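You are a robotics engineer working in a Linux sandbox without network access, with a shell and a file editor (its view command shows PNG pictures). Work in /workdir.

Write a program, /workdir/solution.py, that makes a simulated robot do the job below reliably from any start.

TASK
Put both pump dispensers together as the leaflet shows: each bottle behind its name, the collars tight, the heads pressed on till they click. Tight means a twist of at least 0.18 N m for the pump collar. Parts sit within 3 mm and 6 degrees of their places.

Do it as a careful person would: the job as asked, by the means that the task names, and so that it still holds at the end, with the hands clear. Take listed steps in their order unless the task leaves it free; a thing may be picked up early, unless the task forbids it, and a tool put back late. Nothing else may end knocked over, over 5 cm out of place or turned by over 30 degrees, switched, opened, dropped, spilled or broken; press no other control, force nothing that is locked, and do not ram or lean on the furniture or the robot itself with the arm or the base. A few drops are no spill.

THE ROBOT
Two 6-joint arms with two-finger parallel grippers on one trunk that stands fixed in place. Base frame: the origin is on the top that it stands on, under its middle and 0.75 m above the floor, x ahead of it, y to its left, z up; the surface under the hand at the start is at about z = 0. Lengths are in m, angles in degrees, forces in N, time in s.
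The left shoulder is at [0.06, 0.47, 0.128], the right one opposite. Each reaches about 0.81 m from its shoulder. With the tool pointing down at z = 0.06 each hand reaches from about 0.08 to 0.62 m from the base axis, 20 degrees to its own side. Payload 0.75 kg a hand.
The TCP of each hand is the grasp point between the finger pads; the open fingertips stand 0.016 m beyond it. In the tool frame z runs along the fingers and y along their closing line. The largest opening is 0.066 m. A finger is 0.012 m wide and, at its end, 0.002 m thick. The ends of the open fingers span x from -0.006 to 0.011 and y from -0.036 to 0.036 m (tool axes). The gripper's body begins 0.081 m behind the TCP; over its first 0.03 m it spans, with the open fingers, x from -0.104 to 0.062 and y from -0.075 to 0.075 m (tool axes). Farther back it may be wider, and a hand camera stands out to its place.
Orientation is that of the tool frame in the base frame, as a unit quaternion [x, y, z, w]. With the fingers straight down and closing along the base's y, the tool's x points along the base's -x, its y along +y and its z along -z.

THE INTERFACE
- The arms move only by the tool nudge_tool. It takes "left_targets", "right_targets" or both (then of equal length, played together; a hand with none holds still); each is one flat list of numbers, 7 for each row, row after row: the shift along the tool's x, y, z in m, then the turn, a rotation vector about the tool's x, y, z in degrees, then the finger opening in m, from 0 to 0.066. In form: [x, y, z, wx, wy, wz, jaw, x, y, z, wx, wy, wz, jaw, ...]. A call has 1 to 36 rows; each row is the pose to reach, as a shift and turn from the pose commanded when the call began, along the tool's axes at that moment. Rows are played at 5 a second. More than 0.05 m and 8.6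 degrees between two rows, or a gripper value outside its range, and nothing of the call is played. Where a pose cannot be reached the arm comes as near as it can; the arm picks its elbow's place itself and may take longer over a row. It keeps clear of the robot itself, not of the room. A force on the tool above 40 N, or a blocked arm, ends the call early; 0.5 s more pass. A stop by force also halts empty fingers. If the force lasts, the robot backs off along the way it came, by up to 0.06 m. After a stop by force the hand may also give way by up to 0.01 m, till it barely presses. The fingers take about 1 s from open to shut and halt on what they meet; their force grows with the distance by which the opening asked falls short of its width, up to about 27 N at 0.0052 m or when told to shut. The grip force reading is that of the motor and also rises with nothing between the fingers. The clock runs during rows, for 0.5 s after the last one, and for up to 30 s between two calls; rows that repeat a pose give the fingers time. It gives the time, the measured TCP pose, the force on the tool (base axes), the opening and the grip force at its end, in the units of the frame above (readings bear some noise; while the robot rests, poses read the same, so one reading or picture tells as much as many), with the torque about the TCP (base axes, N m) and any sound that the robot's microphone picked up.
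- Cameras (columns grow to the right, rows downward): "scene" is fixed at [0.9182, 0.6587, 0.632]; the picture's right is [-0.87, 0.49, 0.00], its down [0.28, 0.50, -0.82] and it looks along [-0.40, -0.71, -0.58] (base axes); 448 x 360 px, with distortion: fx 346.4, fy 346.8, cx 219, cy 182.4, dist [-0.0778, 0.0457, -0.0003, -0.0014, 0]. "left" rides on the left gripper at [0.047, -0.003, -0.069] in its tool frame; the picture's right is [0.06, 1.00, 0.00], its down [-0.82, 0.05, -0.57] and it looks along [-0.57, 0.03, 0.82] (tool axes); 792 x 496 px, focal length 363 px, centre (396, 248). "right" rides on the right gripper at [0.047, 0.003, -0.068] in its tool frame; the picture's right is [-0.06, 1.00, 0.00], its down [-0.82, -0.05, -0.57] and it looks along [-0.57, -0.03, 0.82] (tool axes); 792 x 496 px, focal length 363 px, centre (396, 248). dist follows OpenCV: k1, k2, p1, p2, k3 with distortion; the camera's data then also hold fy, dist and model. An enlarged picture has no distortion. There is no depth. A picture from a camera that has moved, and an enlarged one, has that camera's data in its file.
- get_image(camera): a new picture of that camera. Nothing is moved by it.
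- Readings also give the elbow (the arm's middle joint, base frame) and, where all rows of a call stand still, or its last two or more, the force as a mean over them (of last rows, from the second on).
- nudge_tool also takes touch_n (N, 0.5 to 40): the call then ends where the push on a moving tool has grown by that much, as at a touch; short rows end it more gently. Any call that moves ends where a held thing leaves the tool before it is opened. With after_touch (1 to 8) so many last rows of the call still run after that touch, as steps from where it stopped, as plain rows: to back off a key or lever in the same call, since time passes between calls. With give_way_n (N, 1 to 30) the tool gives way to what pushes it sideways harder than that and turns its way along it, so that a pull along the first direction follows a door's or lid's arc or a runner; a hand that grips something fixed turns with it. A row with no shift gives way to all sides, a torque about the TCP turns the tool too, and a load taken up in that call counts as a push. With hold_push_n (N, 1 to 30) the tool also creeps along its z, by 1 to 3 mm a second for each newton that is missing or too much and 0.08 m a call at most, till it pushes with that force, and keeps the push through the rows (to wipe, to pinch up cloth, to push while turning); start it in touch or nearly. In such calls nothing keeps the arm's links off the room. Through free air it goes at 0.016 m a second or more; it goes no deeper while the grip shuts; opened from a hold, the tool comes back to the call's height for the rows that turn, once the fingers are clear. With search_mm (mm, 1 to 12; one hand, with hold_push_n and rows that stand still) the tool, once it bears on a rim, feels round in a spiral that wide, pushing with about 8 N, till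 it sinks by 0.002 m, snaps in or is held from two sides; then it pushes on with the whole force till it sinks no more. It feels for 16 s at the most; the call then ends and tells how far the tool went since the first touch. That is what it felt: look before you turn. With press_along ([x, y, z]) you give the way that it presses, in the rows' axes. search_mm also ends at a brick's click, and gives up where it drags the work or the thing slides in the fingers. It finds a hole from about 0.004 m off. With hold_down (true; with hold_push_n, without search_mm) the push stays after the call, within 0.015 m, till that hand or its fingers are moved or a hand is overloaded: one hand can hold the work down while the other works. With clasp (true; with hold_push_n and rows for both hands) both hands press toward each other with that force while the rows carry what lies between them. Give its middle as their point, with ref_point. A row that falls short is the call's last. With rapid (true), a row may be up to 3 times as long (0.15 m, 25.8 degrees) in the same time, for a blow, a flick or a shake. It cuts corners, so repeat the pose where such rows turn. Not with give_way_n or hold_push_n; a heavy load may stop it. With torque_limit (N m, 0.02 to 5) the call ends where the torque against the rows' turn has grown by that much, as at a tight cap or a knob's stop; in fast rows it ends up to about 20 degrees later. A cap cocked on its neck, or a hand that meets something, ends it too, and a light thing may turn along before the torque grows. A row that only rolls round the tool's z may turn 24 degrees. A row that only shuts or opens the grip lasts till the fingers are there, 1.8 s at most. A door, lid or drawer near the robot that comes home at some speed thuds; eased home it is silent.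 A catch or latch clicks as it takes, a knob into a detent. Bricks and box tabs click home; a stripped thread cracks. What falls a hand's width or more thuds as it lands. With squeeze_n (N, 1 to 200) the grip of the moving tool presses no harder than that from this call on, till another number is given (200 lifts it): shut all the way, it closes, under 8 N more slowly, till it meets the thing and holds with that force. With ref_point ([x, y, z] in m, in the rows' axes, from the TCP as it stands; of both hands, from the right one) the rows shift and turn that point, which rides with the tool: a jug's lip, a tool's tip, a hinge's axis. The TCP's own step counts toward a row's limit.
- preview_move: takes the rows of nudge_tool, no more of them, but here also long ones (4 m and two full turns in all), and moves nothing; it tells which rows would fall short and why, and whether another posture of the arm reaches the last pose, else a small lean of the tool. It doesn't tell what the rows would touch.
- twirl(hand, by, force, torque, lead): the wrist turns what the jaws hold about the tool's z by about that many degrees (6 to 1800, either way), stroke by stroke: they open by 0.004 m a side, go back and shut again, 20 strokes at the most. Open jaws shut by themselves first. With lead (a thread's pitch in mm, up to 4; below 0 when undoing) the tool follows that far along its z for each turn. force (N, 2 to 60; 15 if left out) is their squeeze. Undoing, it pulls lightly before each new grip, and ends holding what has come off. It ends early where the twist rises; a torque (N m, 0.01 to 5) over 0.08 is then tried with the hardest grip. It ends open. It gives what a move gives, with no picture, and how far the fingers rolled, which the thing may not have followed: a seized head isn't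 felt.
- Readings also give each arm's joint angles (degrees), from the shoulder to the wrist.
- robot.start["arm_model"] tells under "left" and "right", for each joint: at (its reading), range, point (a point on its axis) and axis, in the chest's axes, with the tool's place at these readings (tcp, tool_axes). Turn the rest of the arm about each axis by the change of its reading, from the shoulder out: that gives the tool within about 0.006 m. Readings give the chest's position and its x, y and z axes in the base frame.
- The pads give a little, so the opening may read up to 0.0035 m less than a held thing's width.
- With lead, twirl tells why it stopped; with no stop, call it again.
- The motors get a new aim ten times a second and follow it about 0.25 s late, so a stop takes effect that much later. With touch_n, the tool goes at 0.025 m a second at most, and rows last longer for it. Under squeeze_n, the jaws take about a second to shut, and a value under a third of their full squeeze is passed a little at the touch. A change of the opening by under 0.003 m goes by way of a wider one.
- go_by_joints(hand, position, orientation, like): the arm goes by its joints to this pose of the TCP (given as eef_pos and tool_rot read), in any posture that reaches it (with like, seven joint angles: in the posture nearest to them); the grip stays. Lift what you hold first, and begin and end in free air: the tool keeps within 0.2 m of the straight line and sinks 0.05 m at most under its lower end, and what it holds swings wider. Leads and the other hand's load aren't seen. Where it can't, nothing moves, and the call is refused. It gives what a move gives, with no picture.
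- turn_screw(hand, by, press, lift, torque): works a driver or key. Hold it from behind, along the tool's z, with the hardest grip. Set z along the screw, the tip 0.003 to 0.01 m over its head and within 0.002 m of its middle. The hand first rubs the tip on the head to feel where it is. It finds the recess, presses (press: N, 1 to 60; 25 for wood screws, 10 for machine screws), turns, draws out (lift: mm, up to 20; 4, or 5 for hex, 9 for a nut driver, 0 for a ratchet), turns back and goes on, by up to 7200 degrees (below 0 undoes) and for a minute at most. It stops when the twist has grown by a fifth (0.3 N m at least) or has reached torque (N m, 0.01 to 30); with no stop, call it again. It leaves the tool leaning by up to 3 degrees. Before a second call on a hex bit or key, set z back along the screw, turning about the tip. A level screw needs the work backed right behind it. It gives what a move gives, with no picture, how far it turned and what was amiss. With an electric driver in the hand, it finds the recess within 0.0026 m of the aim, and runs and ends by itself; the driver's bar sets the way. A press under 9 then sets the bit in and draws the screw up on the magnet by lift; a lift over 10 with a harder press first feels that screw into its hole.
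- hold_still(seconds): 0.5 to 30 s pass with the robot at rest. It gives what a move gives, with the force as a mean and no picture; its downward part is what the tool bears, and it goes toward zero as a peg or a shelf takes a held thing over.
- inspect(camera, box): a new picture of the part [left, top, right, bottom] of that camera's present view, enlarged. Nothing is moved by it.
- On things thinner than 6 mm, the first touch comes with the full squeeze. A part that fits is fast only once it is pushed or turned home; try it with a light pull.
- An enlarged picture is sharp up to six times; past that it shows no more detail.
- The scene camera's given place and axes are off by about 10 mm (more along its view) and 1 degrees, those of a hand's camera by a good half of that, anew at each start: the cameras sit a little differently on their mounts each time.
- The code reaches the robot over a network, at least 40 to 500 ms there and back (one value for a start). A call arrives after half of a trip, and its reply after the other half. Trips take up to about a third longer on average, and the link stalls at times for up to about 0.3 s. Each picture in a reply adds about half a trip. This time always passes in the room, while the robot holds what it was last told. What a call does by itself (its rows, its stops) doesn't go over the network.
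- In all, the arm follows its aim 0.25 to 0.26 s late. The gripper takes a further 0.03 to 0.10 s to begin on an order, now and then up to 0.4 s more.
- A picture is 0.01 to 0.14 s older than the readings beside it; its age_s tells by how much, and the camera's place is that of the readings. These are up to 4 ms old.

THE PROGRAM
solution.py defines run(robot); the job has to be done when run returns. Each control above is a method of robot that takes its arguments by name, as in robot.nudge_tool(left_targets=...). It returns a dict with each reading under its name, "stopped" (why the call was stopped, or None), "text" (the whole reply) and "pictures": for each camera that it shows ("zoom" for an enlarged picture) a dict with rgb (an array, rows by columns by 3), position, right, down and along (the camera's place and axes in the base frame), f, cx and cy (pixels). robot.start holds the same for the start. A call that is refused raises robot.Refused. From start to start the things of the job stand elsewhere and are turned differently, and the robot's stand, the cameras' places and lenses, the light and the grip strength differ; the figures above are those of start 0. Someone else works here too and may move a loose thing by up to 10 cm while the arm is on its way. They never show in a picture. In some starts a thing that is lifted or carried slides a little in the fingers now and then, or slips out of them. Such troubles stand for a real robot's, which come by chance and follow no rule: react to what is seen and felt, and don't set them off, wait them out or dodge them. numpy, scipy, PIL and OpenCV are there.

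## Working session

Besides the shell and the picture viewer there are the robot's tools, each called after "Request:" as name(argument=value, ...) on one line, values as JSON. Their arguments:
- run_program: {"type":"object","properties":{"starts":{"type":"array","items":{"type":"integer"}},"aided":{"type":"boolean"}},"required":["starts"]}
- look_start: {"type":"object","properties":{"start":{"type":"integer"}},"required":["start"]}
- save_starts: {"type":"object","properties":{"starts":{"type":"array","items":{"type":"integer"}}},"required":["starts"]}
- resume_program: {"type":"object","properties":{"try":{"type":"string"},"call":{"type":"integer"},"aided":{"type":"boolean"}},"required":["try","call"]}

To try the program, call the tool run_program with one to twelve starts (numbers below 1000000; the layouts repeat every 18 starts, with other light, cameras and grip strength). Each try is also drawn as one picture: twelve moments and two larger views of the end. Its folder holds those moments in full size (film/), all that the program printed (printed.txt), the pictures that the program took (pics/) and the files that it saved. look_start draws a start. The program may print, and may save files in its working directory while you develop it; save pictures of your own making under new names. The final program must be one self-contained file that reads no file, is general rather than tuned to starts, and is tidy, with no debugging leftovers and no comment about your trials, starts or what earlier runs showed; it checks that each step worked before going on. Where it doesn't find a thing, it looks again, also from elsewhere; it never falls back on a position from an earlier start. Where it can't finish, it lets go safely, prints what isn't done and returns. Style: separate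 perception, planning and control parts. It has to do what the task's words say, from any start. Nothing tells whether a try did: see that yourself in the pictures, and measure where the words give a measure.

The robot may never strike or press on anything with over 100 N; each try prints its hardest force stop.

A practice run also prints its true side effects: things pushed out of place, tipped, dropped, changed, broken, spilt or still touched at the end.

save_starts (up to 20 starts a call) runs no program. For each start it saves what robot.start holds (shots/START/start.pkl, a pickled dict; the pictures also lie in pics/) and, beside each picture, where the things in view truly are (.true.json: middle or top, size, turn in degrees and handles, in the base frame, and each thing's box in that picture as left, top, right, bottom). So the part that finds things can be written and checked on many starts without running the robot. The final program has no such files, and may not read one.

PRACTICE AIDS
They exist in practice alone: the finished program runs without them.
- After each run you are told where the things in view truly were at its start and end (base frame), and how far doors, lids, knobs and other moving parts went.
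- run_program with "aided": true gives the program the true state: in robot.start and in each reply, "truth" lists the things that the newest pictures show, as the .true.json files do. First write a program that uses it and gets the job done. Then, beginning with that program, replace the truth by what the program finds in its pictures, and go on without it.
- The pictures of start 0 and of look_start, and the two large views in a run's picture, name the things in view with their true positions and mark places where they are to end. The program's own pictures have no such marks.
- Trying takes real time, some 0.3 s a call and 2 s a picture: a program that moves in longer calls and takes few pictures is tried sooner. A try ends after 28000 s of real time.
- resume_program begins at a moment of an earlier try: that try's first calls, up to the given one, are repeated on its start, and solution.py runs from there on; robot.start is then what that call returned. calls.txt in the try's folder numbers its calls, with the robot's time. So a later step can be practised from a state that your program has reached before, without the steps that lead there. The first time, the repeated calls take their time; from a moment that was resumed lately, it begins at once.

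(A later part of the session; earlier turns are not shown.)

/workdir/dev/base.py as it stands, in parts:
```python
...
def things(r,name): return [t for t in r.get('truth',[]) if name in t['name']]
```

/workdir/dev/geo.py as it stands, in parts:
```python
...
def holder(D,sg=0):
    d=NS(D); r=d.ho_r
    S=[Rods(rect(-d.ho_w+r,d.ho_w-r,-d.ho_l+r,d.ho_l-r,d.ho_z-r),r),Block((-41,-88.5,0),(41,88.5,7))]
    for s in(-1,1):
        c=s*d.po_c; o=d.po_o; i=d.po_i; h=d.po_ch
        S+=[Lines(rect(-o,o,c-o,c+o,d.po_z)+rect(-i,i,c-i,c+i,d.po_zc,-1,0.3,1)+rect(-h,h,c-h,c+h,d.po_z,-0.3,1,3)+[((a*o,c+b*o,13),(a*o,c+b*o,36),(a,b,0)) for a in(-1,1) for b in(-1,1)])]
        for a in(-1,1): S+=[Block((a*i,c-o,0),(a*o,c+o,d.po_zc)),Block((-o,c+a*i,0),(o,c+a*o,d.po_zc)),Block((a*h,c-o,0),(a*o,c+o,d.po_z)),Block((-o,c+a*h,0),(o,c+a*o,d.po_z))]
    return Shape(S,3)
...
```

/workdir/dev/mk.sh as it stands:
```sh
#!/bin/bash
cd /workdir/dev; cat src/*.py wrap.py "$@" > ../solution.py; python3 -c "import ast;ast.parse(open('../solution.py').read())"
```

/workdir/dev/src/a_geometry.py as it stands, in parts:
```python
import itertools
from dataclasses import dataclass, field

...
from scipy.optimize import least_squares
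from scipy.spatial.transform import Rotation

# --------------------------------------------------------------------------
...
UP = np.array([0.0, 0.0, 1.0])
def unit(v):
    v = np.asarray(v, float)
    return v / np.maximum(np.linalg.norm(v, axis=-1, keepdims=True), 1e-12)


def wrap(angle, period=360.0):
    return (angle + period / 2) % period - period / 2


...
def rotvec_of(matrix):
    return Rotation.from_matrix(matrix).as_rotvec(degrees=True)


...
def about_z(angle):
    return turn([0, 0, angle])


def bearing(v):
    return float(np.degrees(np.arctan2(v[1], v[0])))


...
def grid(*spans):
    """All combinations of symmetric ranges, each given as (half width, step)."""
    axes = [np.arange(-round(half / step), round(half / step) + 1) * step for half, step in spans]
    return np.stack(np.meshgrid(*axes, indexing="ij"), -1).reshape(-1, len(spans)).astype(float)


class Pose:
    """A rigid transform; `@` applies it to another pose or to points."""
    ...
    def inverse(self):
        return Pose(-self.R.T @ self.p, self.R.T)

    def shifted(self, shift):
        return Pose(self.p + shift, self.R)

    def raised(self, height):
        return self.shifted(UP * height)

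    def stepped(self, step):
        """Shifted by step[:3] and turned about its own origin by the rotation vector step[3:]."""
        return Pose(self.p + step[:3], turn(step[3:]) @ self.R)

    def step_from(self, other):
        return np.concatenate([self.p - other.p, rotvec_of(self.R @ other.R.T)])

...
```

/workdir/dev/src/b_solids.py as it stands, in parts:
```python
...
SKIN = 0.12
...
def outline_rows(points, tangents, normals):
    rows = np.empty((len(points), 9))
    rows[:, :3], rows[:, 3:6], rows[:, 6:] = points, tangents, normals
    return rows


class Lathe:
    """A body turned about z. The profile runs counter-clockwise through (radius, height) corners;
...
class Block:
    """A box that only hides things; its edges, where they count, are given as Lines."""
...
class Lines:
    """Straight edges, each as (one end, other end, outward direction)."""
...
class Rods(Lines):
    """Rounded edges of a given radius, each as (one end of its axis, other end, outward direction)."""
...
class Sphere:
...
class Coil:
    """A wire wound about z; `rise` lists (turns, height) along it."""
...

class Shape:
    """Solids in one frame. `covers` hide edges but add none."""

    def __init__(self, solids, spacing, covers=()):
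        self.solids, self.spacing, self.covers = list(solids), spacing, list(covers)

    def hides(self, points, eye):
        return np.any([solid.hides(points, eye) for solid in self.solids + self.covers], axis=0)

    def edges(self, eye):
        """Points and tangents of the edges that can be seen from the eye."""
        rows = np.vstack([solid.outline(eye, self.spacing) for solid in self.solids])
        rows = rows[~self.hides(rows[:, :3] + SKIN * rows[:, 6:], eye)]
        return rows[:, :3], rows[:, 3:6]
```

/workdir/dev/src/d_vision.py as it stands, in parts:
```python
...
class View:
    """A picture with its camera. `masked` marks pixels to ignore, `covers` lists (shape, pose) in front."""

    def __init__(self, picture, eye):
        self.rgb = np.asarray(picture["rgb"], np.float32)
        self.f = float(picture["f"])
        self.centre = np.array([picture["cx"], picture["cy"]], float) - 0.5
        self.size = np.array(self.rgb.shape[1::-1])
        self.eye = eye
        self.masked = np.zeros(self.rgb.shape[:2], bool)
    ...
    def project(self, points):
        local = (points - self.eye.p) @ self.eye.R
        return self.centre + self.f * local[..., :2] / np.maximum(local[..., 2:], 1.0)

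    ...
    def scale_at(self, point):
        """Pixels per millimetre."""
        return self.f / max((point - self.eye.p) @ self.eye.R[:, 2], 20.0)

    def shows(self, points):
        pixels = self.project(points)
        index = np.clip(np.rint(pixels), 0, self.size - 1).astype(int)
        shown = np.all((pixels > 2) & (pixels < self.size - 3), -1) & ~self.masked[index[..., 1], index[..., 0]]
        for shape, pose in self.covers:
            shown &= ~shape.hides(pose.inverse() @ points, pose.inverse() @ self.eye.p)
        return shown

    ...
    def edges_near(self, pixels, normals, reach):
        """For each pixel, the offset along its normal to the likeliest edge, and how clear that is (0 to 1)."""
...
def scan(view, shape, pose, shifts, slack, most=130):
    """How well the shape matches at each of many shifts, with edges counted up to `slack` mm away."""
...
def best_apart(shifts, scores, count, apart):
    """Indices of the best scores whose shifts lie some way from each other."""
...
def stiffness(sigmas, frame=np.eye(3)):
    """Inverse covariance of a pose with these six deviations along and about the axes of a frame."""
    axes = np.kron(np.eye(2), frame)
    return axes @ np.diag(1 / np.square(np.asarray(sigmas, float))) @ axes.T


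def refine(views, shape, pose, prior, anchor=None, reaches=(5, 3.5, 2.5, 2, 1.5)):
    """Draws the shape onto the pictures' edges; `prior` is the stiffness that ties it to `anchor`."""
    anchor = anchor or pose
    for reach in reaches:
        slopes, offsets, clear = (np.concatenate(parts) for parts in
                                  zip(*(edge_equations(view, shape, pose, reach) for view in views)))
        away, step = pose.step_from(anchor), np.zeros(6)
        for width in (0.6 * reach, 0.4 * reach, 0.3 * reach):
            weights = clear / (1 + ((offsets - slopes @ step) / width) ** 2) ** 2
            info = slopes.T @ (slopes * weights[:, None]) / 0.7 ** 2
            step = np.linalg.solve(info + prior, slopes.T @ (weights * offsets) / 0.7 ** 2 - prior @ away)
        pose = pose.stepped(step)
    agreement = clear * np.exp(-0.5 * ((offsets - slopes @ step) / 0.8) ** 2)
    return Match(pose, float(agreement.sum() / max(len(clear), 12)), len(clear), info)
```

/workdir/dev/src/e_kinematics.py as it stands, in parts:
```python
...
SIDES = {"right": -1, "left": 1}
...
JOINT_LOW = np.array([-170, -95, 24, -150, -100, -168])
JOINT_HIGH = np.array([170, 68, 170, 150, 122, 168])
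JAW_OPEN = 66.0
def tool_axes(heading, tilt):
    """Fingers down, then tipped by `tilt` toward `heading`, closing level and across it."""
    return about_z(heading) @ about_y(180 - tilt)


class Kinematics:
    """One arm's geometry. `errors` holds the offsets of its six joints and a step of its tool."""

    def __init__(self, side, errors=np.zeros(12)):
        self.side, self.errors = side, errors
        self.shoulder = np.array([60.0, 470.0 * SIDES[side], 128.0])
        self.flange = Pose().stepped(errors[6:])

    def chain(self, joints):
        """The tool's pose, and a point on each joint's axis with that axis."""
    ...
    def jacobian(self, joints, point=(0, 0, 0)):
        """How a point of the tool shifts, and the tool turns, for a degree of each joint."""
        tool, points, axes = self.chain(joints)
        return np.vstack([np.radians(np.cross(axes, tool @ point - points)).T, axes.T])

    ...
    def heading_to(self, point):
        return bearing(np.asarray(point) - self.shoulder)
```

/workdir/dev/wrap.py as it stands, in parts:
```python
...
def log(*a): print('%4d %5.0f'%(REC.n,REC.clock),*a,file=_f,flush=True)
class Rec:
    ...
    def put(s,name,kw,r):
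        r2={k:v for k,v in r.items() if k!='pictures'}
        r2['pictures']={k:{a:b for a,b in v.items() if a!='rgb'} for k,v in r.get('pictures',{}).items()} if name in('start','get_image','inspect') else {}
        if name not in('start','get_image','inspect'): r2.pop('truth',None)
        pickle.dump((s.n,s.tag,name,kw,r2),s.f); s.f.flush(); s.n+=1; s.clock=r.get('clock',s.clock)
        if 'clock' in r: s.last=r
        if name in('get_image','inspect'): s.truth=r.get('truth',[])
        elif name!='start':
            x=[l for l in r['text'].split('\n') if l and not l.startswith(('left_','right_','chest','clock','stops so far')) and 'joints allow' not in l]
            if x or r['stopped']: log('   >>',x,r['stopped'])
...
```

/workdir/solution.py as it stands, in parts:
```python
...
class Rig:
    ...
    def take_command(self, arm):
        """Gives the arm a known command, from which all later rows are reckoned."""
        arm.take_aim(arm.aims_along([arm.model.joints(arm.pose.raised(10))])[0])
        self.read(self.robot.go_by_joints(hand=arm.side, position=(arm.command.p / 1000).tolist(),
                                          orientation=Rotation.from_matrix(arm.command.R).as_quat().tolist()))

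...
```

View /tmp/p.png

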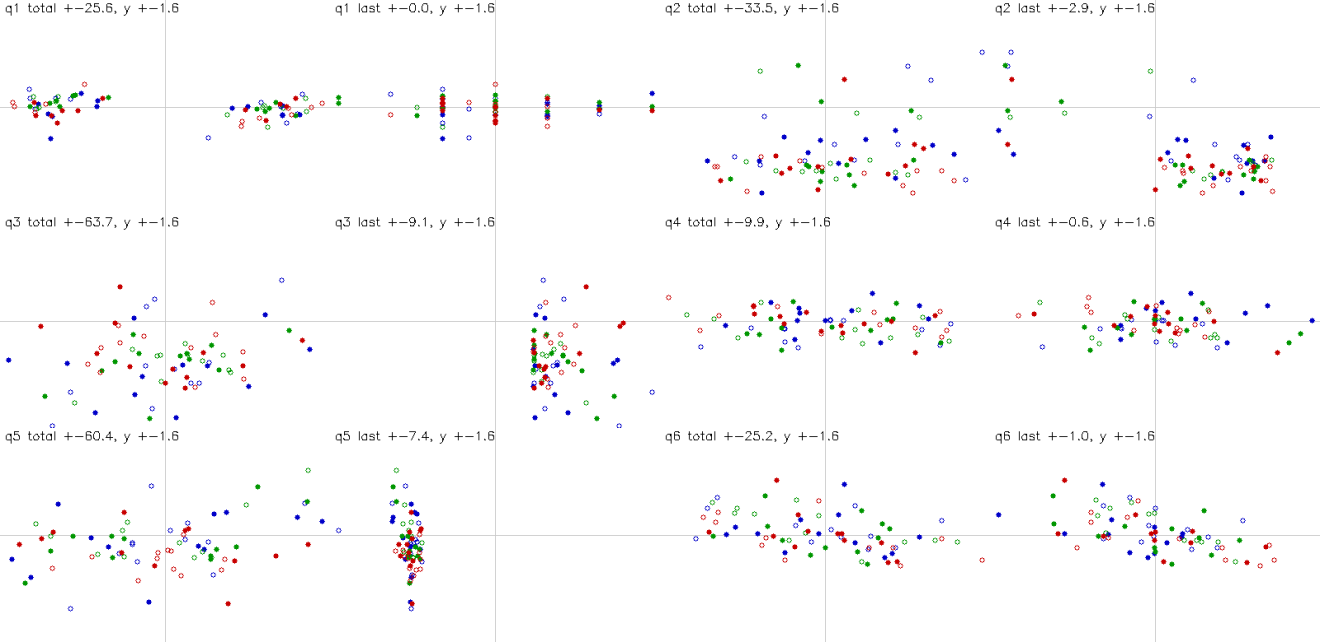

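```bash
cd /workdir
cd dev && cat > src/c_things.py <<'E'
# --------------------------------------------------------------------------
# The things of the kit. Each has its origin in the middle of its foot.
# --------------------------------------------------------------------------

SIGNS = list(itertools.product((-1, 1), repeat=2))
TRAY_TOP = 8.0
POCKET_Y, POCKET_IN, POCKET_LIP, POCKET_OUT, POCKET_FLOOR, POCKET_TOP = 45.8, 25.5, 27.6, 32.7, 13.0, 38.0
BOTTLE_HALF = 24.7


def rectangle(x0, x1, y0, y1, z, out=1.0, up=1.0, trim=0.0):
    """The four level edges of a rectangle, as Lines and Rods take them."""
    y0, y1 = sorted((y0, y1))
    return ([((x0 + trim, y, z), (x1 - trim, y, z), (0, way * out, up)) for y, way in ((y0, -1), (y1, 1))]
            + [((x, y0 + trim, z), (x, y1 - trim, z), (way * out, 0, up)) for x, way in ((x0, -1), (x1, 1))])


def column(radius, low, high, at=(0, 0, 0)):
    """Points on the side of an upright cylinder."""
    angles = np.linspace(0, 2 * np.pi, max(6, int(radius)), endpoint=False)
    return np.array([(radius * np.cos(a), radius * np.sin(a), z)
                     for a in angles for z in np.linspace(low, high, 2 + int((high - low) / 12))]) + at


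@dataclass(eq=False)
class Kind:
    name: str
    shape: Shape
    bulk: np.ndarray    # points on its surface, to keep the hand clear of it
    home: tuple         # where its foot is on the tray: ahead of the bottle, inward, up
    width: float        # across the place where it is gripped
    grip: float         # height of that place
    seat: float         # height of its foot over the bottle's foot when it is in place
    period: float = 0   # the turn after which it fits again; 0 if it is round

    @property
    def height(self):
        return self.bulk[:, 2].max()


BOTTLE = Kind(
    "bottle",
    Shape([Lathe([(14.35, 88), (16.5, 88), (16.5, 104, 0.7), (14.35, 104, 0.7)]),
           Rods([((17.9 * a, 17.9 * b, 4), (17.9 * a, 17.9 * b, 72), (a, b, 0)) for a, b in SIGNS], 6.8),
           Block((-23, -23, 0), (23, 23, 78))], 1.7),
    np.vstack([column(30, 0, 80), column(16.5, 88, 104)]), home=(0, 0, 0), width=33, grip=97, seat=0, period=90)
SEAL = Kind(
    "seal",
    Shape([Lathe([(10.85, 0), (11.5, 0), (12.65, 0.45, 0), (12.65, 5.65), (16.1, 5.65, 0.8), (16.1, 10, 0.8),
                  (11.8, 10, 0), (10.85, 8.9, 0)])], 1.5),
    column(16.1, 0, 10), home=(-10, 100, 0), width=32, grip=8.5, seat=98)
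BARREL = Kind(
    "barrel",
    Shape([Lathe([(7.95, 60), (10.5, 60), (10.5, 97.9), (16.1, 97.9, 0.7), (16.1, 107, 0.7), (9.9, 107, 0),
                  (7.95, 104.9, 0)])], 1.5),
    np.vstack([column(4, 0, 50), column(10.5, 50, 90), column(16.1, 98, 107)]),
    home=(85, 0, 0), width=32, grip=104, seat=10)
BALL = Kind(
    "ball", Shape([Sphere(5.9, (0, 0, 5.9))], 0.8),
    column(5.9, 0, 11.8), home=(60, 100, 13), width=12, grip=5.2, seat=70)
SPRING = Kind(
    "spring", Shape([Coil(6.62, 0.78, [(0.25, 0.82), (0.547, 0.82), (5.95, 24.26), (6.25, 24.26)])], 1.2),
    column(7.4, 0, 25), home=(135, 100, 0), width=15, grip=19, seat=82)
PISTON = Kind(
    "piston",
    Shape([Lathe([(0, 0), (7.66, 0, 0), (7.66, 10.36, 0), (5.35, 10.36), (5.35, 35.4, 0), (3.93, 35.4),
                  (3.93, 42.36, 0), (2.5, 44, 0), (0, 44)])], 1.0),
    np.vstack([column(7.7, 0, 10), column(5.4, 20, 44)]), home=(155, 0, 0), width=10.7, grip=30, seat=107)
COLLAR = Kind(
    "collar", Shape([Lathe([(5.5, 0), (20.4, 0, 0.6), (20.4, 28, 0.6), (5.5, 28, 0.6)])], 1.5),
    column(20.4, 0, 28), home=(216.8, 100, 0), width=41, grip=19, seat=92)
HEAD = Kind(
    "head",
    Shape([Lathe([(0, 0), (12.17, 0, 0.4), (12.17, 19.8, 0), (10.42, 22, 0), (0, 22)]),
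           Rods([((12, 3.23 * a, 16 + 1.9 * b), (42.9, 3.23 * a, 16 + 1.9 * b), (0, a, b)) for a, b in SIGNS]
                + [((42.9, -3, 16 + 1.9 * b), (42.9, 3, 16 + 1.9 * b), (1, 0, b)) for b in (-1, 1)], 1),
           Block((0, -3.8, 13.5), (43.5, 3.8, 18.5))], 1.2),
    np.vstack([column(12.2, 0, 22)] + [column(4.2, 13, 19, (x, 0, 0)) for x in (20, 30, 40)]),
    home=(213, 0, 0), width=24.4, grip=13, seat=142, period=360)
KINDS = (BOTTLE, SEAL, BARREL, BALL, SPRING, PISTON, COLLAR, HEAD)
STANDS = {BARREL: (11.05, 15.2, 74), BALL: (2, 5.55, 13.9), PISTON: (8.55, 12.3, 8.2)}


def home_on_tray(kind, inward):
    return Pose(np.multiply(kind.home, (1, inward, 1)))


def tray_shape(inward):
    """The bare tray, whose origin is on its top, under the bottle."""
    solids = [Rods(rectangle(-52.2, 262.3, -51.9 * inward, 152.1 * inward, -2.85), 2.85)]
    for kind, (bore, radius, height) in STANDS.items():
        solids.append(Lathe([(bore, 0), (radius, 0), (radius, height, 0.4), (bore, height, 0.4)],
                            home_on_tray(kind, inward).p * (1, 1, 0)))
    return Shape(solids, 3.0)


def tray_bulk(inward):
    return np.vstack([column(radius, 0, height, home_on_tray(kind, inward).p * (1, 1, 0))
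                      for kind, (_, radius, height) in STANDS.items()])


def holder_shape():
    """The holder, with its pockets along y and its labels toward x."""
    inner, lip, out = POCKET_IN, POCKET_LIP, POCKET_OUT
    solids = [Rods(rectangle(-37.4, 37.4, -84.9, 84.9, 7.9), 5.1), Block((-41, -88.5, 0), (41, 88.5, 7))]
    for y in (-POCKET_Y, POCKET_Y):
        solids.append(Lines(rectangle(-out, out, y - out, y + out, POCKET_TOP)
                            + rectangle(-inner, inner, y - inner, y + inner, POCKET_TOP - 2, -1, 0.3, 1)
                            + rectangle(-lip, lip, y - lip, y + lip, POCKET_TOP, -0.3, 1, 3)
                            + [((a * out, y + b * out, 13), (a * out, y + b * out, 36), (a, b, 0)) for a, b in SIGNS]))
        for way in (-1, 1):
            solids += [Block((way * (inner + 1), y - out, 0), (way * out, y + out, POCKET_TOP - 1)),
                       Block((-out, y + way * (inner + 1), 0), (out, y + way * out, POCKET_TOP - 1))]
    return Shape(solids, 4.0)


HOLDER = holder_shape()
HOLDER_BULK = np.vstack([grid((32, 8), (32, 8), (0, 1)) + (0, y, POCKET_TOP) for y in (-POCKET_Y, POCKET_Y)]
                        + [grid((40, 20), (90, 15), (0, 1)) + UP * POCKET_FLOOR])


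def finger_edges(gap):
    """The sharp edges of both fingers, in the tool's frame."""
    y = gap / 2 - 0.1
    lines = np.array([((8.51, y + 2.91, 13.87), (15.71, y + 18.75, -22.13), (1, 1, 0)),
                      ((8.11, y, 15.87), (-1.73, y, 15.98), (0, -1, 1)),
                      ((-1.73, y, 15.98), (-23.87, y + 6.24, -44.02), (-1, -1, 0))])
    return Shape([Lines(np.vstack([lines, lines * (1, -1, 1)]))], 1.5)


def finger_corners(gap, way):
    corners = np.array([(8.2, 2, 16), (8.2, 0, 16), (-1.7, 0, 16), (-1.7, 2, 16), (19.2, 26.2, -39), (19.2, 6, -39),
                        (-32.8, 8.8, -69), (-32.8, 40, -69), (10, 47, -60)])
    return (corners + (0, gap / 2, 0)) * (1, way, 1)


E
python3 - <<'E'
import re
p='src/b_solids.py'; s=open(p).read()
a=s.index('class Shape:')
s=s[:a]+'''class Shape:
    """Solids in one frame, with the spacing of the points that stand for their edges."""

    def __init__(self, solids, spacing):
        self.solids, self.spacing = list(solids), spacing

    def hides(self, points, eye):
        return np.any([solid.hides(points, eye) for solid in self.solids], axis=0)

    def outline(self, eye, spacing):
        return np.vstack([solid.outline(eye, spacing) for solid in self.solids])

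    def edges(self, eye):
        """Points and tangents of the edges that can be seen from the eye."""
        rows = self.outline(eye, self.spacing)
        rows = rows[~self.hides(rows[:, :3] + SKIN * rows[:, 6:], eye)]
        return rows[:, :3], rows[:, 3:6]


class Placed:
    """A shape at a pose, as one solid of a larger shape."""

    def __init__(self, shape, pose):
        self.shape, self.pose, self.back = shape, pose, pose.inverse()

    def outline(self, eye, spacing):
        rows = self.shape.outline(self.back @ eye, spacing)
        return outline_rows(self.pose @ rows[:, :3], rows[:, 3:6] @ self.back.R, rows[:, 6:] @ self.back.R)

    def hides(self, points, eye):
        return self.shape.hides(self.back @ points, self.back @ eye)


'''
open(p,'w').write(s)
p='src/d_vision.py'; s=open(p).read()
s=s.replace('''        for shape, pose in self.covers:
            shown &= ~shape.hides(pose.inverse() @ points, pose.inverse() @ self.eye.p)
''','''        for cover in self.covers:
            shown &= ~cover.hides(points, self.eye.p)
''').replace("`covers` lists (shape, pose) in front.","`covers` lists solids that may hide things.")
s=s.replace('''def refine(views, shape, pose, prior, anchor=None, reaches=(5, 3.5, 2.5, 2, 1.5)):
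    """Draws the shape onto the pictures' edges; `prior` is the stiffness that ties it to `anchor`."""''','''def refine(sights, pose, prior, anchor=None, reaches=(5, 3.5, 2.5, 2, 1.5)):
    """Draws shapes onto edges, given (view, shape) pairs; `prior` is the stiffness that ties the pose to `anchor`."""''').replace("for view in views)))","for view, shape in sights)))")
open(p,'w').write(s)
p='src/e_kinematics.py'; s=open(p).read()
s=s.replace("`errors` holds the offsets of its six joints and a step of its tool.","`errors` holds the offsets of its six joints, a step of its tool and a rise of its base.").replace("np.zeros(12)","np.zeros(13)").replace("128.0])","128.0 + errors[12]])")
open(p,'w').write(s)
E
cat > src/f_perception.py <<'E'
# --------------------------------------------------------------------------
# Perception: the hand cameras, and finding things with them
# --------------------------------------------------------------------------

ARM_ERRORS = np.array([0.3, 0.6, 0.8, 2, 2, 2.5, 0.7, 0.7, 0.7, 0.4, 0.4, 0.4, 3])


def eye_of(picture):
    axes = np.array([picture["right"], picture["down"], picture["along"]], float).T
    return Pose(1000 * np.asarray(picture["position"]), Rotation.from_matrix(axes).as_matrix())


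def locate(view, shape, guess, span, sigmas, turns=(0,), step=None, keep=3):
    """The best match within `span` mm of a guess, at any of some turns about the vertical."""
    step = step or max(1.0, span / 14)
    shifts = grid((span, step), (span, step), (min(sigmas[2], 3 * step), 3 * step))
    poses = [Pose(guess.p, about_z(angle) @ guess.R) for angle in turns]
    scores = np.array([scan(view, shape, pose, shifts, 1.1 * step) for pose in poses])
    first = np.clip(1.2 * step * view.scale_at(guess.p), 3, 9)
    return max((refine([(view, shape)], start, stiffness(sigmas), reaches=np.geomspace(first, 1.5, 6))
                for start in (poses[scores[:, i].argmax()].shifted(shifts[i])
                              for i in best_apart(shifts, scores.max(0), keep, 2.1 * step))),
               key=lambda match: match.score)


class HandCamera:
    """A hand's camera. It learns where it sits on the hand, and how far the arm's readings are off."""

    def __init__(self, robot, arm):
        self.robot, self.arm = robot, arm
        self.mount = self.told_mount = arm.pose.inverse() @ eye_of(robot.start["pictures"][arm.side])
        self.sightings = []

    def picture(self):
        picture = self.robot.get_image(camera=self.arm.side)["pictures"][self.arm.side]
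        self.arm.joints = self.arm.nominal.joints(eye_of(picture) @ self.told_mount.inverse())
        return picture

    def view(self):
        view = View(self.picture(), self.arm.pose @ self.mount)
        mask = np.zeros(view.masked.shape, np.uint8)
        for way in (-1, 1):
            pixels = view.project(self.arm.pose @ np.delete(finger_corners(self.arm.gap, way), 5, 0))
            cv2.fillConvexPoly(mask, cv2.convexHull(np.int32(pixels)), 1)
        view.masked = cv2.dilate(mask, np.ones((7, 7))) > 0
        return view

    def find_mount(self, shots):
        """Fits the camera's place to the fingers' edges, given (picture, gap) pairs; tells how well they match."""
        sights = [(View(picture, self.told_mount), finger_edges(gap)) for picture, gap in shots]
        shifts = grid((11, 1), (11, 1), (24, 2)) @ self.told_mount.R.T
        scores = sum(scan(view, shape, Pose(), shifts, 1.0, most=70) for view, shape in sights)
        prior = stiffness([4, 4, 9, 0.5, 0.5, 0.5], self.told_mount.R)
        match = max((refine(sights, Pose(shifts[i]), prior, Pose(), reaches=(9, 6, 4, 3, 2, 2))
                     for i in best_apart(shifts, scores, 4, 2.5)), key=lambda match: match.score)
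        self.mount = match.pose.inverse() @ self.told_mount
        return match.score

    def add_sighting(self, name, height, match):
        """Fits the arm's errors so that things seen from several places lie still and level; tells this one's pose."""
        spread = np.linalg.inv(match.info / 4 + 1e-4 * np.eye(6)) + np.diag(np.repeat([0.3, 0.07], 3) ** 2)
        self.sightings.append((name, height, self.arm.joints, self.arm.pose.inverse() @ match.pose,
                               np.linalg.cholesky(np.linalg.inv(spread)).T))
        level = {}
        for key, z, joints, seen, _ in self.sightings:
            pose = self.arm.model.pose(joints) @ seen
            level[key] = Pose((*pose.p[:2], z), about_z(pose.yaw))

        def unpack(x):
            steps = x[len(ARM_ERRORS):].reshape(-1, 3)
            return (Kinematics(self.arm.side, x[:len(ARM_ERRORS)]),
                    {key: pose.stepped((dx, dy, 0, 0, 0, angle)) for (key, pose), (dx, dy, angle) in zip(level.items(), steps)})

        def misfit(x):
            model, poses = unpack(x)
            return np.concatenate([x[:len(ARM_ERRORS)] / ARM_ERRORS] + [
                trust @ (model.pose(joints) @ seen).step_from(poses[key]) for key, _, joints, seen, trust in self.sightings])

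        first = np.concatenate([self.arm.model.errors, np.zeros(3 * len(level))])
        fit = least_squares(lambda change: misfit(first + change), 0 * first, loss="soft_l1", f_scale=2, ftol=1e-3)
        self.arm.model, poses = unpack(first + fit.x)
        return poses


E
cat > src/g_planning.py <<'E'
# --------------------------------------------------------------------------
# Planning: grips that can be reached and leave room for the hand
# --------------------------------------------------------------------------

PINCH = np.array([3.0, 0.0, 13.0])
WORK_PLACE = Pose((412, -5, 0))


def box_corners(low, high):
    return np.array(list(itertools.product(*zip(low, high))), float)


HAND_BODY = [box_corners((-104, -35, -130), (30, 35, -81)), box_corners((-35, -70, -111), (25, 70, -69)),
             box_corners((25, -22, -111), (64, 22, -62))]
BODY_FACES = [ConvexHull(corners).equations for corners in HAND_BODY]
FINGER_FACES = ConvexHull(finger_corners(0, 1)).equations


def pinching(point, axes):
    """The tool's pose with the middle of its fingertips at a point."""
    return Pose(point - axes @ PINCH, axes)


def room_for_hand(tool, gap, bulk):
    """About how far the hand stays from these points, and its body from the table and the leaflet behind the work."""
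    local = tool.inverse() @ bulk
    beside = np.column_stack([local[:, 0], np.abs(local[:, 1]) - gap / 2, local[:, 2]])
    gaps = [(points @ faces[:, :3].T + faces[:, 3]).max(1).min()
            for points, faces in [(beside, FINGER_FACES)] + [(local, faces) for faces in BODY_FACES]]
    x, y, z = (tool @ np.vstack(HAND_BODY + [finger_corners(gap, way)[4:] for way in (-1, 1)])).T
    return min(*gaps, z.min() - TRAY_TOP, np.maximum(x - 340 + 0.36 * z, np.abs(y) - 260).min())


def shortfall(value, wanted):
    return max(0.0, wanted - value)


def plan_fit(model, kind, held, seat):
    """The best turn for a part that is held so: its pose on the seat, and what speaks against it."""
    options = []
    for angle in np.arange(0, 360, kind.period or 10):
        goal = seat @ Pose(R=about_z(angle))
        tool = goal @ held.inverse()
        options.append((abs(wrap(bearing(tool.R[:, 1]) - 90 - model.heading_to(seat.p))), goal))
    askew, goal = min(options, key=lambda option: option[0])
    above = goal.raised(max(45, 135 - kind.seat) if kind is not BOTTLE else 60) @ held.inverse()
    return goal, askew / 8 + 2 * shortfall(model.margin(above), 15)


def plan_grip(model, kind, pose, seat, bulk, gap):
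    """The tool's pose for taking a standing part, in the part's frame."""
    point, options = pose @ (UP * kind.grip), []
    for tilt, swerve in itertools.product((16, 22, 28, 34, 40), range(-90, 91, 15)):
        tool = pinching(point, tool_axes(model.heading_to(point) + swerve, tilt))
        margin = min(model.margin(tool), model.margin(tool.raised(60)))
        if margin > 0:
            held = tool.inverse() @ pose
            cost = (abs(tilt - 22) / 2 + abs(swerve) / 7 + 0.5 * shortfall(model.joints(tool)[2], 60)
                    + 4 * shortfall(room_for_hand(tool, gap, bulk), 12) + plan_fit(model, kind, held, seat)[1])
            options.append((cost, held))
    if not options:
        raise Trouble(f"the {kind.name} is out of reach")
    return min(options, key=lambda option: option[0])[1]


def holder_handles(filled):
    """Grips by which the holder can be slid, in its frame: on its walls, or else on the bottles in it."""
    wall = (POCKET_IN + POCKET_OUT) / 2
    for y, heading in itertools.product((-POCKET_Y, POCKET_Y), (-90, 0, 90, 180)):
        if filled:
            for tilt in (50, 60):
                yield pinching(np.array([0, y, POCKET_TOP + 20]), tool_axes(heading, tilt))
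        else:
            for way, tilt in itertools.product((-1, 1), (5, 20, 32, 42)):
                yield pinching(about_z(heading) @ (0, way * wall, 0) + (0, y, POCKET_TOP - 10), tool_axes(heading, tilt))


def plan_slide(models, holder, goal, filled, bulk):
    """The side, the grip and the share of the way by which the holder is best brought toward a goal."""
    step, options = goal.step_from(holder), []
    for (side, model), handle in itertools.product(models.items(), holder_handles(filled)):
        def possible(share):
            tool = holder.stepped(step * share) @ handle
            return (min(model.margin(tool), model.margin(tool.raised(40))) > 5 and abs(model.joints(tool)[3]) < 80
                    and abs(model.joints(tool)[5]) < 110 and room_for_hand(tool, JAW_OPEN if filled else 20, bulk) > 6)

        shares = list(itertools.takewhile(possible, np.linspace(0, 1, 9)))
        if len(shares) > 1:
            tool = holder @ handle
            lever = abs(np.cross(unit(step[:3]), tool @ PINCH - holder.p)[2])
            options.append((lever - 200 * shares[-1] + 2 * shortfall(model.margin(tool), 25)
                            + 0.2 * abs(model.joints(tool)[5]), side, handle, shares[-1]))
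    if not options:
        raise Trouble("the holder cannot be gripped where it stands")
    return min(options, key=lambda option: option[0])[1:]


E
cat > src/h_arm.py <<'E'
# --------------------------------------------------------------------------
# Control: moving a soft arm with friction in its joints
# --------------------------------------------------------------------------

ROW_SHIFT, ROW_TURN, ROWS_PER_CALL = 48.0, 8.3, 36
JOINT_STIFFNESS = np.radians([43, 265, 227, 78, 37, 10.4])


class Arm:
    """One arm: where it is, where it has been told to be, and the rows that move it."""

    def __init__(self, robot, side):
        self.robot, self.side = robot, side
        self.nominal, self.model = Kinematics(side), Kinematics(side)
        self.aim = None
        self.jaw = JAW_OPEN
        self.heard = ""
        self.read(robot.start)

    @property
    def pose(self):
        return self.model.pose(self.joints)

    def read(self, reply):
        mirror = -SIDES[self.side]
        joints = np.delete(reply[f"{self.side}_joint angles"], 2) * [mirror, 1, 1, mirror, 1, mirror]
        told = Pose(1000 * np.asarray(reply[f"{self.side}_eef_pos"]),
                    Rotation.from_quat(reply[f"{self.side}_tool_rot"]).as_matrix())
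        trust = 1 / np.repeat([0.1, 0.05], 3)
        slopes = self.nominal.jacobian(joints) * trust[:, None]
        self.joints = joints + np.linalg.solve(slopes.T @ slopes + np.eye(6) / 0.03 ** 2,
                                               slopes.T @ (trust * told.step_from(self.nominal.pose(joints))))
        self.gap = 1000 * reply[f"{self.side}_finger_gap"]
        self.force = np.asarray(reply[f"{self.side}_ft_force"], float)
        self.torque = np.asarray(reply[f"{self.side}_wrist_torque"], float)

    def lag(self, joints, ways=0):
        """How far each joint stays off its command: its sag under gravity, and friction against the way it moves."""
        tool, points, axes = self.nominal.chain(joints)
        load = sum(mass * np.cross(place - points, -UP) * (np.arange(6) < carriers)[:, None]
                   for mass, place, carriers in ((1.45, points[2], 2), (0.4, points[3], 3), (0.22, tool.p, 6)))
        sag = (load * axes).sum(1) * 0.00981 / JOINT_STIFFNESS
        return sag - ways * (np.array([0.28, 0.42, 0.3, 0.17, 0.13, 0.27]) + 0.27 * np.abs(sag))

    def take_command(self):
        """Gives the arm a known command, from which all later rows are reckoned."""
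        self.aim = self.model.joints(self.pose.raised(12))
        command = self.nominal.pose(self.aim)
        self.read(self.robot.go_by_joints(hand=self.side, position=(command.p / 1000).tolist(),
                                          orientation=Rotation.from_matrix(command.R).as_quat().tolist()))

    def play(self, aims, rest=0, **options):
        """Plays joint commands, each in as many rows as it needs, and then `rest` rows that stand still."""
        track = [self.aim]
        for aim in np.clip(aims, JOINT_LOW - 5, JOINT_HIGH + 1.5):
            step = self.nominal.pose(aim).step_from(self.nominal.pose(track[-1]))
            count = max(np.linalg.norm(step[:3]) / ROW_SHIFT, np.linalg.norm(step[3:]) / ROW_TURN)
            track += list(np.linspace(track[-1], aim, int(count) + 2)[1:])
        track = track[1:] + track[-1:] * rest
        while track:
            back, rows = self.nominal.pose(self.aim).inverse(), []
            for aim in track[:ROWS_PER_CALL]:
                step = back @ self.nominal.pose(aim)
                if np.linalg.norm(rotvec_of(step.R)) > 170:
                    break
                rows.append([*step.p / 1000, *rotvec_of(step.R), np.clip(self.jaw / 1000, 0, 0.066)])
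            reply = self.robot.nudge_tool(**{f"{self.side}_targets": np.ravel(rows).tolist()}, **options)
            self.read(reply)
            self.aim, track = track[len(rows) - 1], track[len(rows):]
            if "commanded pose is now" in reply["text"]:
                self.aim = self.joints
            if reply["stopped"]:
                raise Trouble(f"a move was stopped ({reply['stopped']})")

    def aims_through(self, poses, speed):
        """Joint commands that draw the tool along straight lines through the poses, at `speed` mm a row."""
        path, start = [self.joints], self.pose
        for pose in poses:
            step = pose.step_from(start)
            count = max(np.linalg.norm(step[:3]) / speed, np.linalg.norm(step[3:]) / 7)
            path += [self.model.joints(start.stepped(step * share)) for share in np.linspace(0, 1, int(count) + 2)[1:]]
            start = pose
        aims, ways = [], np.zeros(6)
        for before, joints in zip(path, path[1:]):
            ways = np.clip(ways + (joints - before) / 0.08, -1, 1)
            aims.append(joints - self.lag(joints, ways))
        return aims

    def go(self, *poses, speed=35.0, jaw=None, rest=1):
        self.jaw = self.jaw if jaw is None else jaw
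        self.play(self.aims_through(poses, speed), rest)

    def set_jaw(self, jaw, **options):
        """Opens or shuts the fingers, with the arm slack where it stands."""
        self.jaw = jaw
        self.play([self.joints - self.lag(self.joints)], rest=3, **options)

    def miss(self, goal, point=PINCH):
        """The shift of a point of the tool, and the turn, that are left to the goal."""
        return (goal @ Pose(point)).step_from(self.pose @ Pose(point))

    def settle(self, goal, point=PINCH, across=0.7, height=1.2, angle=1.2, tries=8):
        """Brings a point of the tool exactly to its goal, moving as few joints as the tolerances allow."""
        trust = 1 / np.array([0.55 * across, 0.55 * across, height, angle, angle, angle])
        urge = np.zeros(6)
        for attempt in range(tries + 1):
            miss = self.miss(goal, point)
            there = np.hypot(*miss[:2]) < across and abs(miss[2]) < height and np.linalg.norm(miss[3:]) < 1.3 * angle
            if there or attempt == tries:
                return there
            slopes = self.model.jacobian(self.joints, point) * trust[:, None]
            for used in ([3], [4], [1], [3, 4], [1, 4], [1, 3], [3, 4, 5], [1, 3, 4, 5], [0, 3, 4, 5], [0, 1, 3, 4, 5],
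                         [1, 2, 3, 4, 5], [0, 1, 2, 3, 4, 5]):
                change = np.zeros(6)
                change[used] = np.linalg.lstsq(slopes[:, used], miss * trust, rcond=None)[0]
                if np.linalg.norm(miss * trust - slopes @ change) < 0.95:
                    break
            before, ways = self.joints, np.sign(change) * (np.abs(change) > 0.04)
            urge *= urge * ways > 0
            self.play([before + change - self.lag(before + change, ways) + urge], rest=1)
            stuck = (self.joints - before) * ways < 0.4 * np.abs(change)
            urge = np.where(stuck, np.clip(urge + 0.1 * ways + 0.3 * change, -0.8, 0.8), 0)


E
python3 - <<'E'
p='src/a_geometry.py'; s=open(p).read()
s=s.replace("from scipy.spatial.transform import Rotation\n",'''from scipy.spatial import ConvexHull
from scipy.spatial.transform import Rotation


class Trouble(Exception):
    """A step did not work out."""

''').replace("dataclass, field","dataclass")
open(p,'w').write(s)
E
cat > src/i_skills.py <<'E'
# --------------------------------------------------------------------------
# Control: what one hand does with its tray and its dispenser
# --------------------------------------------------------------------------


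class Hand:
    """An arm with its camera, and where it has seen its things."""

    def __init__(self, robot, side):
        self.side, self.inward = side, -SIDES[side]
        self.arm = Arm(robot, side)
        self.camera = HandCamera(robot, self.arm)
        self.tray = self.holder = None
        self.loose = {}

    def over(self, x, outward, z, heading, tilt):
        """A tool pose that is given alike for both hands: y counts outward, the heading inward."""
        return Pose((x, -self.inward * outward, z), tool_axes(self.inward * heading, tilt))

    def looking_at(self, point, heading, tilt, distance):
        """The tool pose whose camera has a point in the middle of its picture."""
        axes, mount = tool_axes(heading, tilt), self.camera.mount
        return Pose(point - axes @ (mount @ (UP * distance)), axes)

    def wake(self):
        self.arm.take_command()
        self.arm.go(Pose((430, self.arm.pose.p[1], 250), tool_axes(0, 0)), self.over(450, 290, 250, 0, -10))

    def learn_mount(self):
        for x, heading in ((450, 60), (430, 90), (480, 30)):
            self.arm.go(self.over(x, 220, 200, heading, -5), jaw=12)
            shots = []
            for jaw in (12, 36, JAW_OPEN):
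                self.arm.set_jaw(jaw)
                shots.append((self.camera.picture(), self.arm.gap))
            if self.camera.find_mount(shots) > 0.55:
                return
        raise Trouble(f"the {self.side} camera does not show its fingers")

    def survey_tray(self):
        """Finds the tray, and learns the arm's errors by looking at it from several places."""
        laden = Shape([tray_shape(self.inward)] + [Placed(kind.shape, home_on_tray(kind, self.inward))
                                                   for kind in KINDS if kind is not SPRING], 3.5)
        for x, outward in ((450, 290), (430, 230), (480, 350)):
            self.arm.go(self.over(x, outward, 250, 0, -10), jaw=JAW_OPEN, rest=2)
            guess = Pose((x - 10, -self.inward * (outward + 40), TRAY_TOP))
            match = locate(self.camera.view(), laden, guess, 110, (20, 20, 12, 3, 3, 5), range(-32, 33, 4), step=4)
            if match.score > 0.4:
                break
        else:
            raise Trouble(f"the {self.side} tray is not to be seen")
        self.tray = self.camera.add_sighting("tray", TRAY_TOP, match)["tray"]
        for ahead, heading, tilt, distance in ((130, -30, 0, 270), (170, 15, 15, 330), (110, 65, -5, 280)):
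            point = self.tray @ (ahead, 50 * self.inward, 20)
            self.arm.go(self.looking_at(point, self.inward * heading, tilt, distance), rest=2)
            match = locate(self.camera.view(), laden, self.tray, 18, (10, 10, 6, 2, 2, 3), (-2, 0, 2), step=2, keep=2)
            if match.score > 0.4:
                self.tray = self.camera.add_sighting("tray", TRAY_TOP, match)["tray"]
        self.loose = {kind: self.tray @ home_on_tray(kind, self.inward) for kind in KINDS}

    def search_holder(self):
        for x, outward, heading in ((450, 90, 25), (520, 110, 40), (420, 120, 70)):
            self.arm.go(self.over(x, outward, 200, heading, 0), jaw=JAW_OPEN, rest=2)
            view = self.camera.view()
            match = max((locate(view, HOLDER, Pose((x, y, 0)), 60, (20, 20, 2, 1, 1, 6), range(-90, 90, 6), step=3, keep=1)
                         for x in (420, 540, 660) for y in (-120, 0, 120)), key=lambda match: match.score * min(match.count, 250))
            if match.score > 0.4:
                self.holder = Pose((*match.pose.p[:2], 0), about_z(wrap(match.pose.yaw, 180)))
                return
        raise Trouble("the holder is not to be seen")

    def bulk(self, without=None):
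        return np.vstack([self.tray @ tray_bulk(self.inward)]
                         + [pose @ kind.bulk for kind, pose in self.loose.items() if kind is not without])

    def park(self):
        self.arm.go(self.over(440, 300, 220, 25, 10))
E
cat >> wrap.py <<'E'
def draw(view,items,gamma=0.7):
    im=np.uint8(255*(view.rgb[...,::-1]/255)**gamma).copy()
    for shape,pose in items:
        _,px,n=view.outline(shape,pose)
        if len(px)==0: continue
        off,cl=view.edges_near(px,n,2)
        for (x,y),o,c in zip(px,off,cl): cv2.circle(im,(int(x*16),int(y*16)),12,(0,255,0) if c>0.3 and abs(o)<1 else (0,0,255),-1,cv2.LINE_AA,4)
    return im
def P(p): return '(%.1f %.1f %.1f y%.1f l%.1f)'%(*p.p,p.yaw,p.lean)
def truth(name,near):
    T=[t for t in REC.truth if name in t['name'] and 'board' not in t['name']]
    if not T: return '-'
    t=min(T,key=lambda t:np.hypot(*(np.array(t['centre'][:2])*1000-near[:2])))
    return 'TRUE(%d %d z%d..%d y%d l%d)'%(*np.rint(np.array(t['centre'][:2])*1000),*np.rint(np.array(t['foot_top_z'])*1000),t['yaw']-90,t['tilt'])
def spy(cls,name,fmt):
    f=getattr(cls,name) if cls else globals()[name]
    def g(*a,**k):
        t=time.process_time(); r=f(*a,**k); t=time.process_time()-t; x=fmt(r,*a,**k)
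        if x: log(name,x,'%.1fs'%t if t>0.5 else '')
        return r
    setattr(cls,name,g) if cls else globals().__setitem__(name,g)
E
cat > x5.py <<'E'
spy(None,'locate',lambda r,v,sh,g,span,*a,**k:'%s sc %.2f n %d span %d'%(P(r.pose),r.score,r.count,span))
spy(HandCamera,'find_mount',lambda r,s,*a:'%.2f %s'%(r,s.mount.step_from(s.told_mount)))
spy(HandCamera,'add_sighting',lambda r,s,n,*a:'%s %s %s'%(P(r[n]),truth('bottle' if n=='tray' else 'holder',r[n].p),s.arm.model.errors))
def main(robot):
    H={s:Hand(robot,s) for s in SIDES}
    for h in H.values(): h.wake()
    for h in H.values():
        h.learn_mount(); h.survey_tray(); h.search_holder(); log(P(h.holder),truth('holder',h.holder.p))
        a=h.arm; rng=np.random.default_rng(0)
        for p,t in (((410,-46*h.inward,150),22),((450,-170*h.inward,70),22),((640,-170*h.inward,80),34)):
            g=Pose(p,tool_axes(a.model.heading_to(p),t)); a.go(g.raised(40),g); N=[]
            for k in range(4):
                n=robot.n; ok=a.settle(g); N.append(robot.n-n); g=g.shifted(rng.normal(0,1.5,3))
            log('settle',N)
        a.go(a.pose.raised(80)); h.park()
E
./mk.sh x5.py
```

```text
(no output)
```

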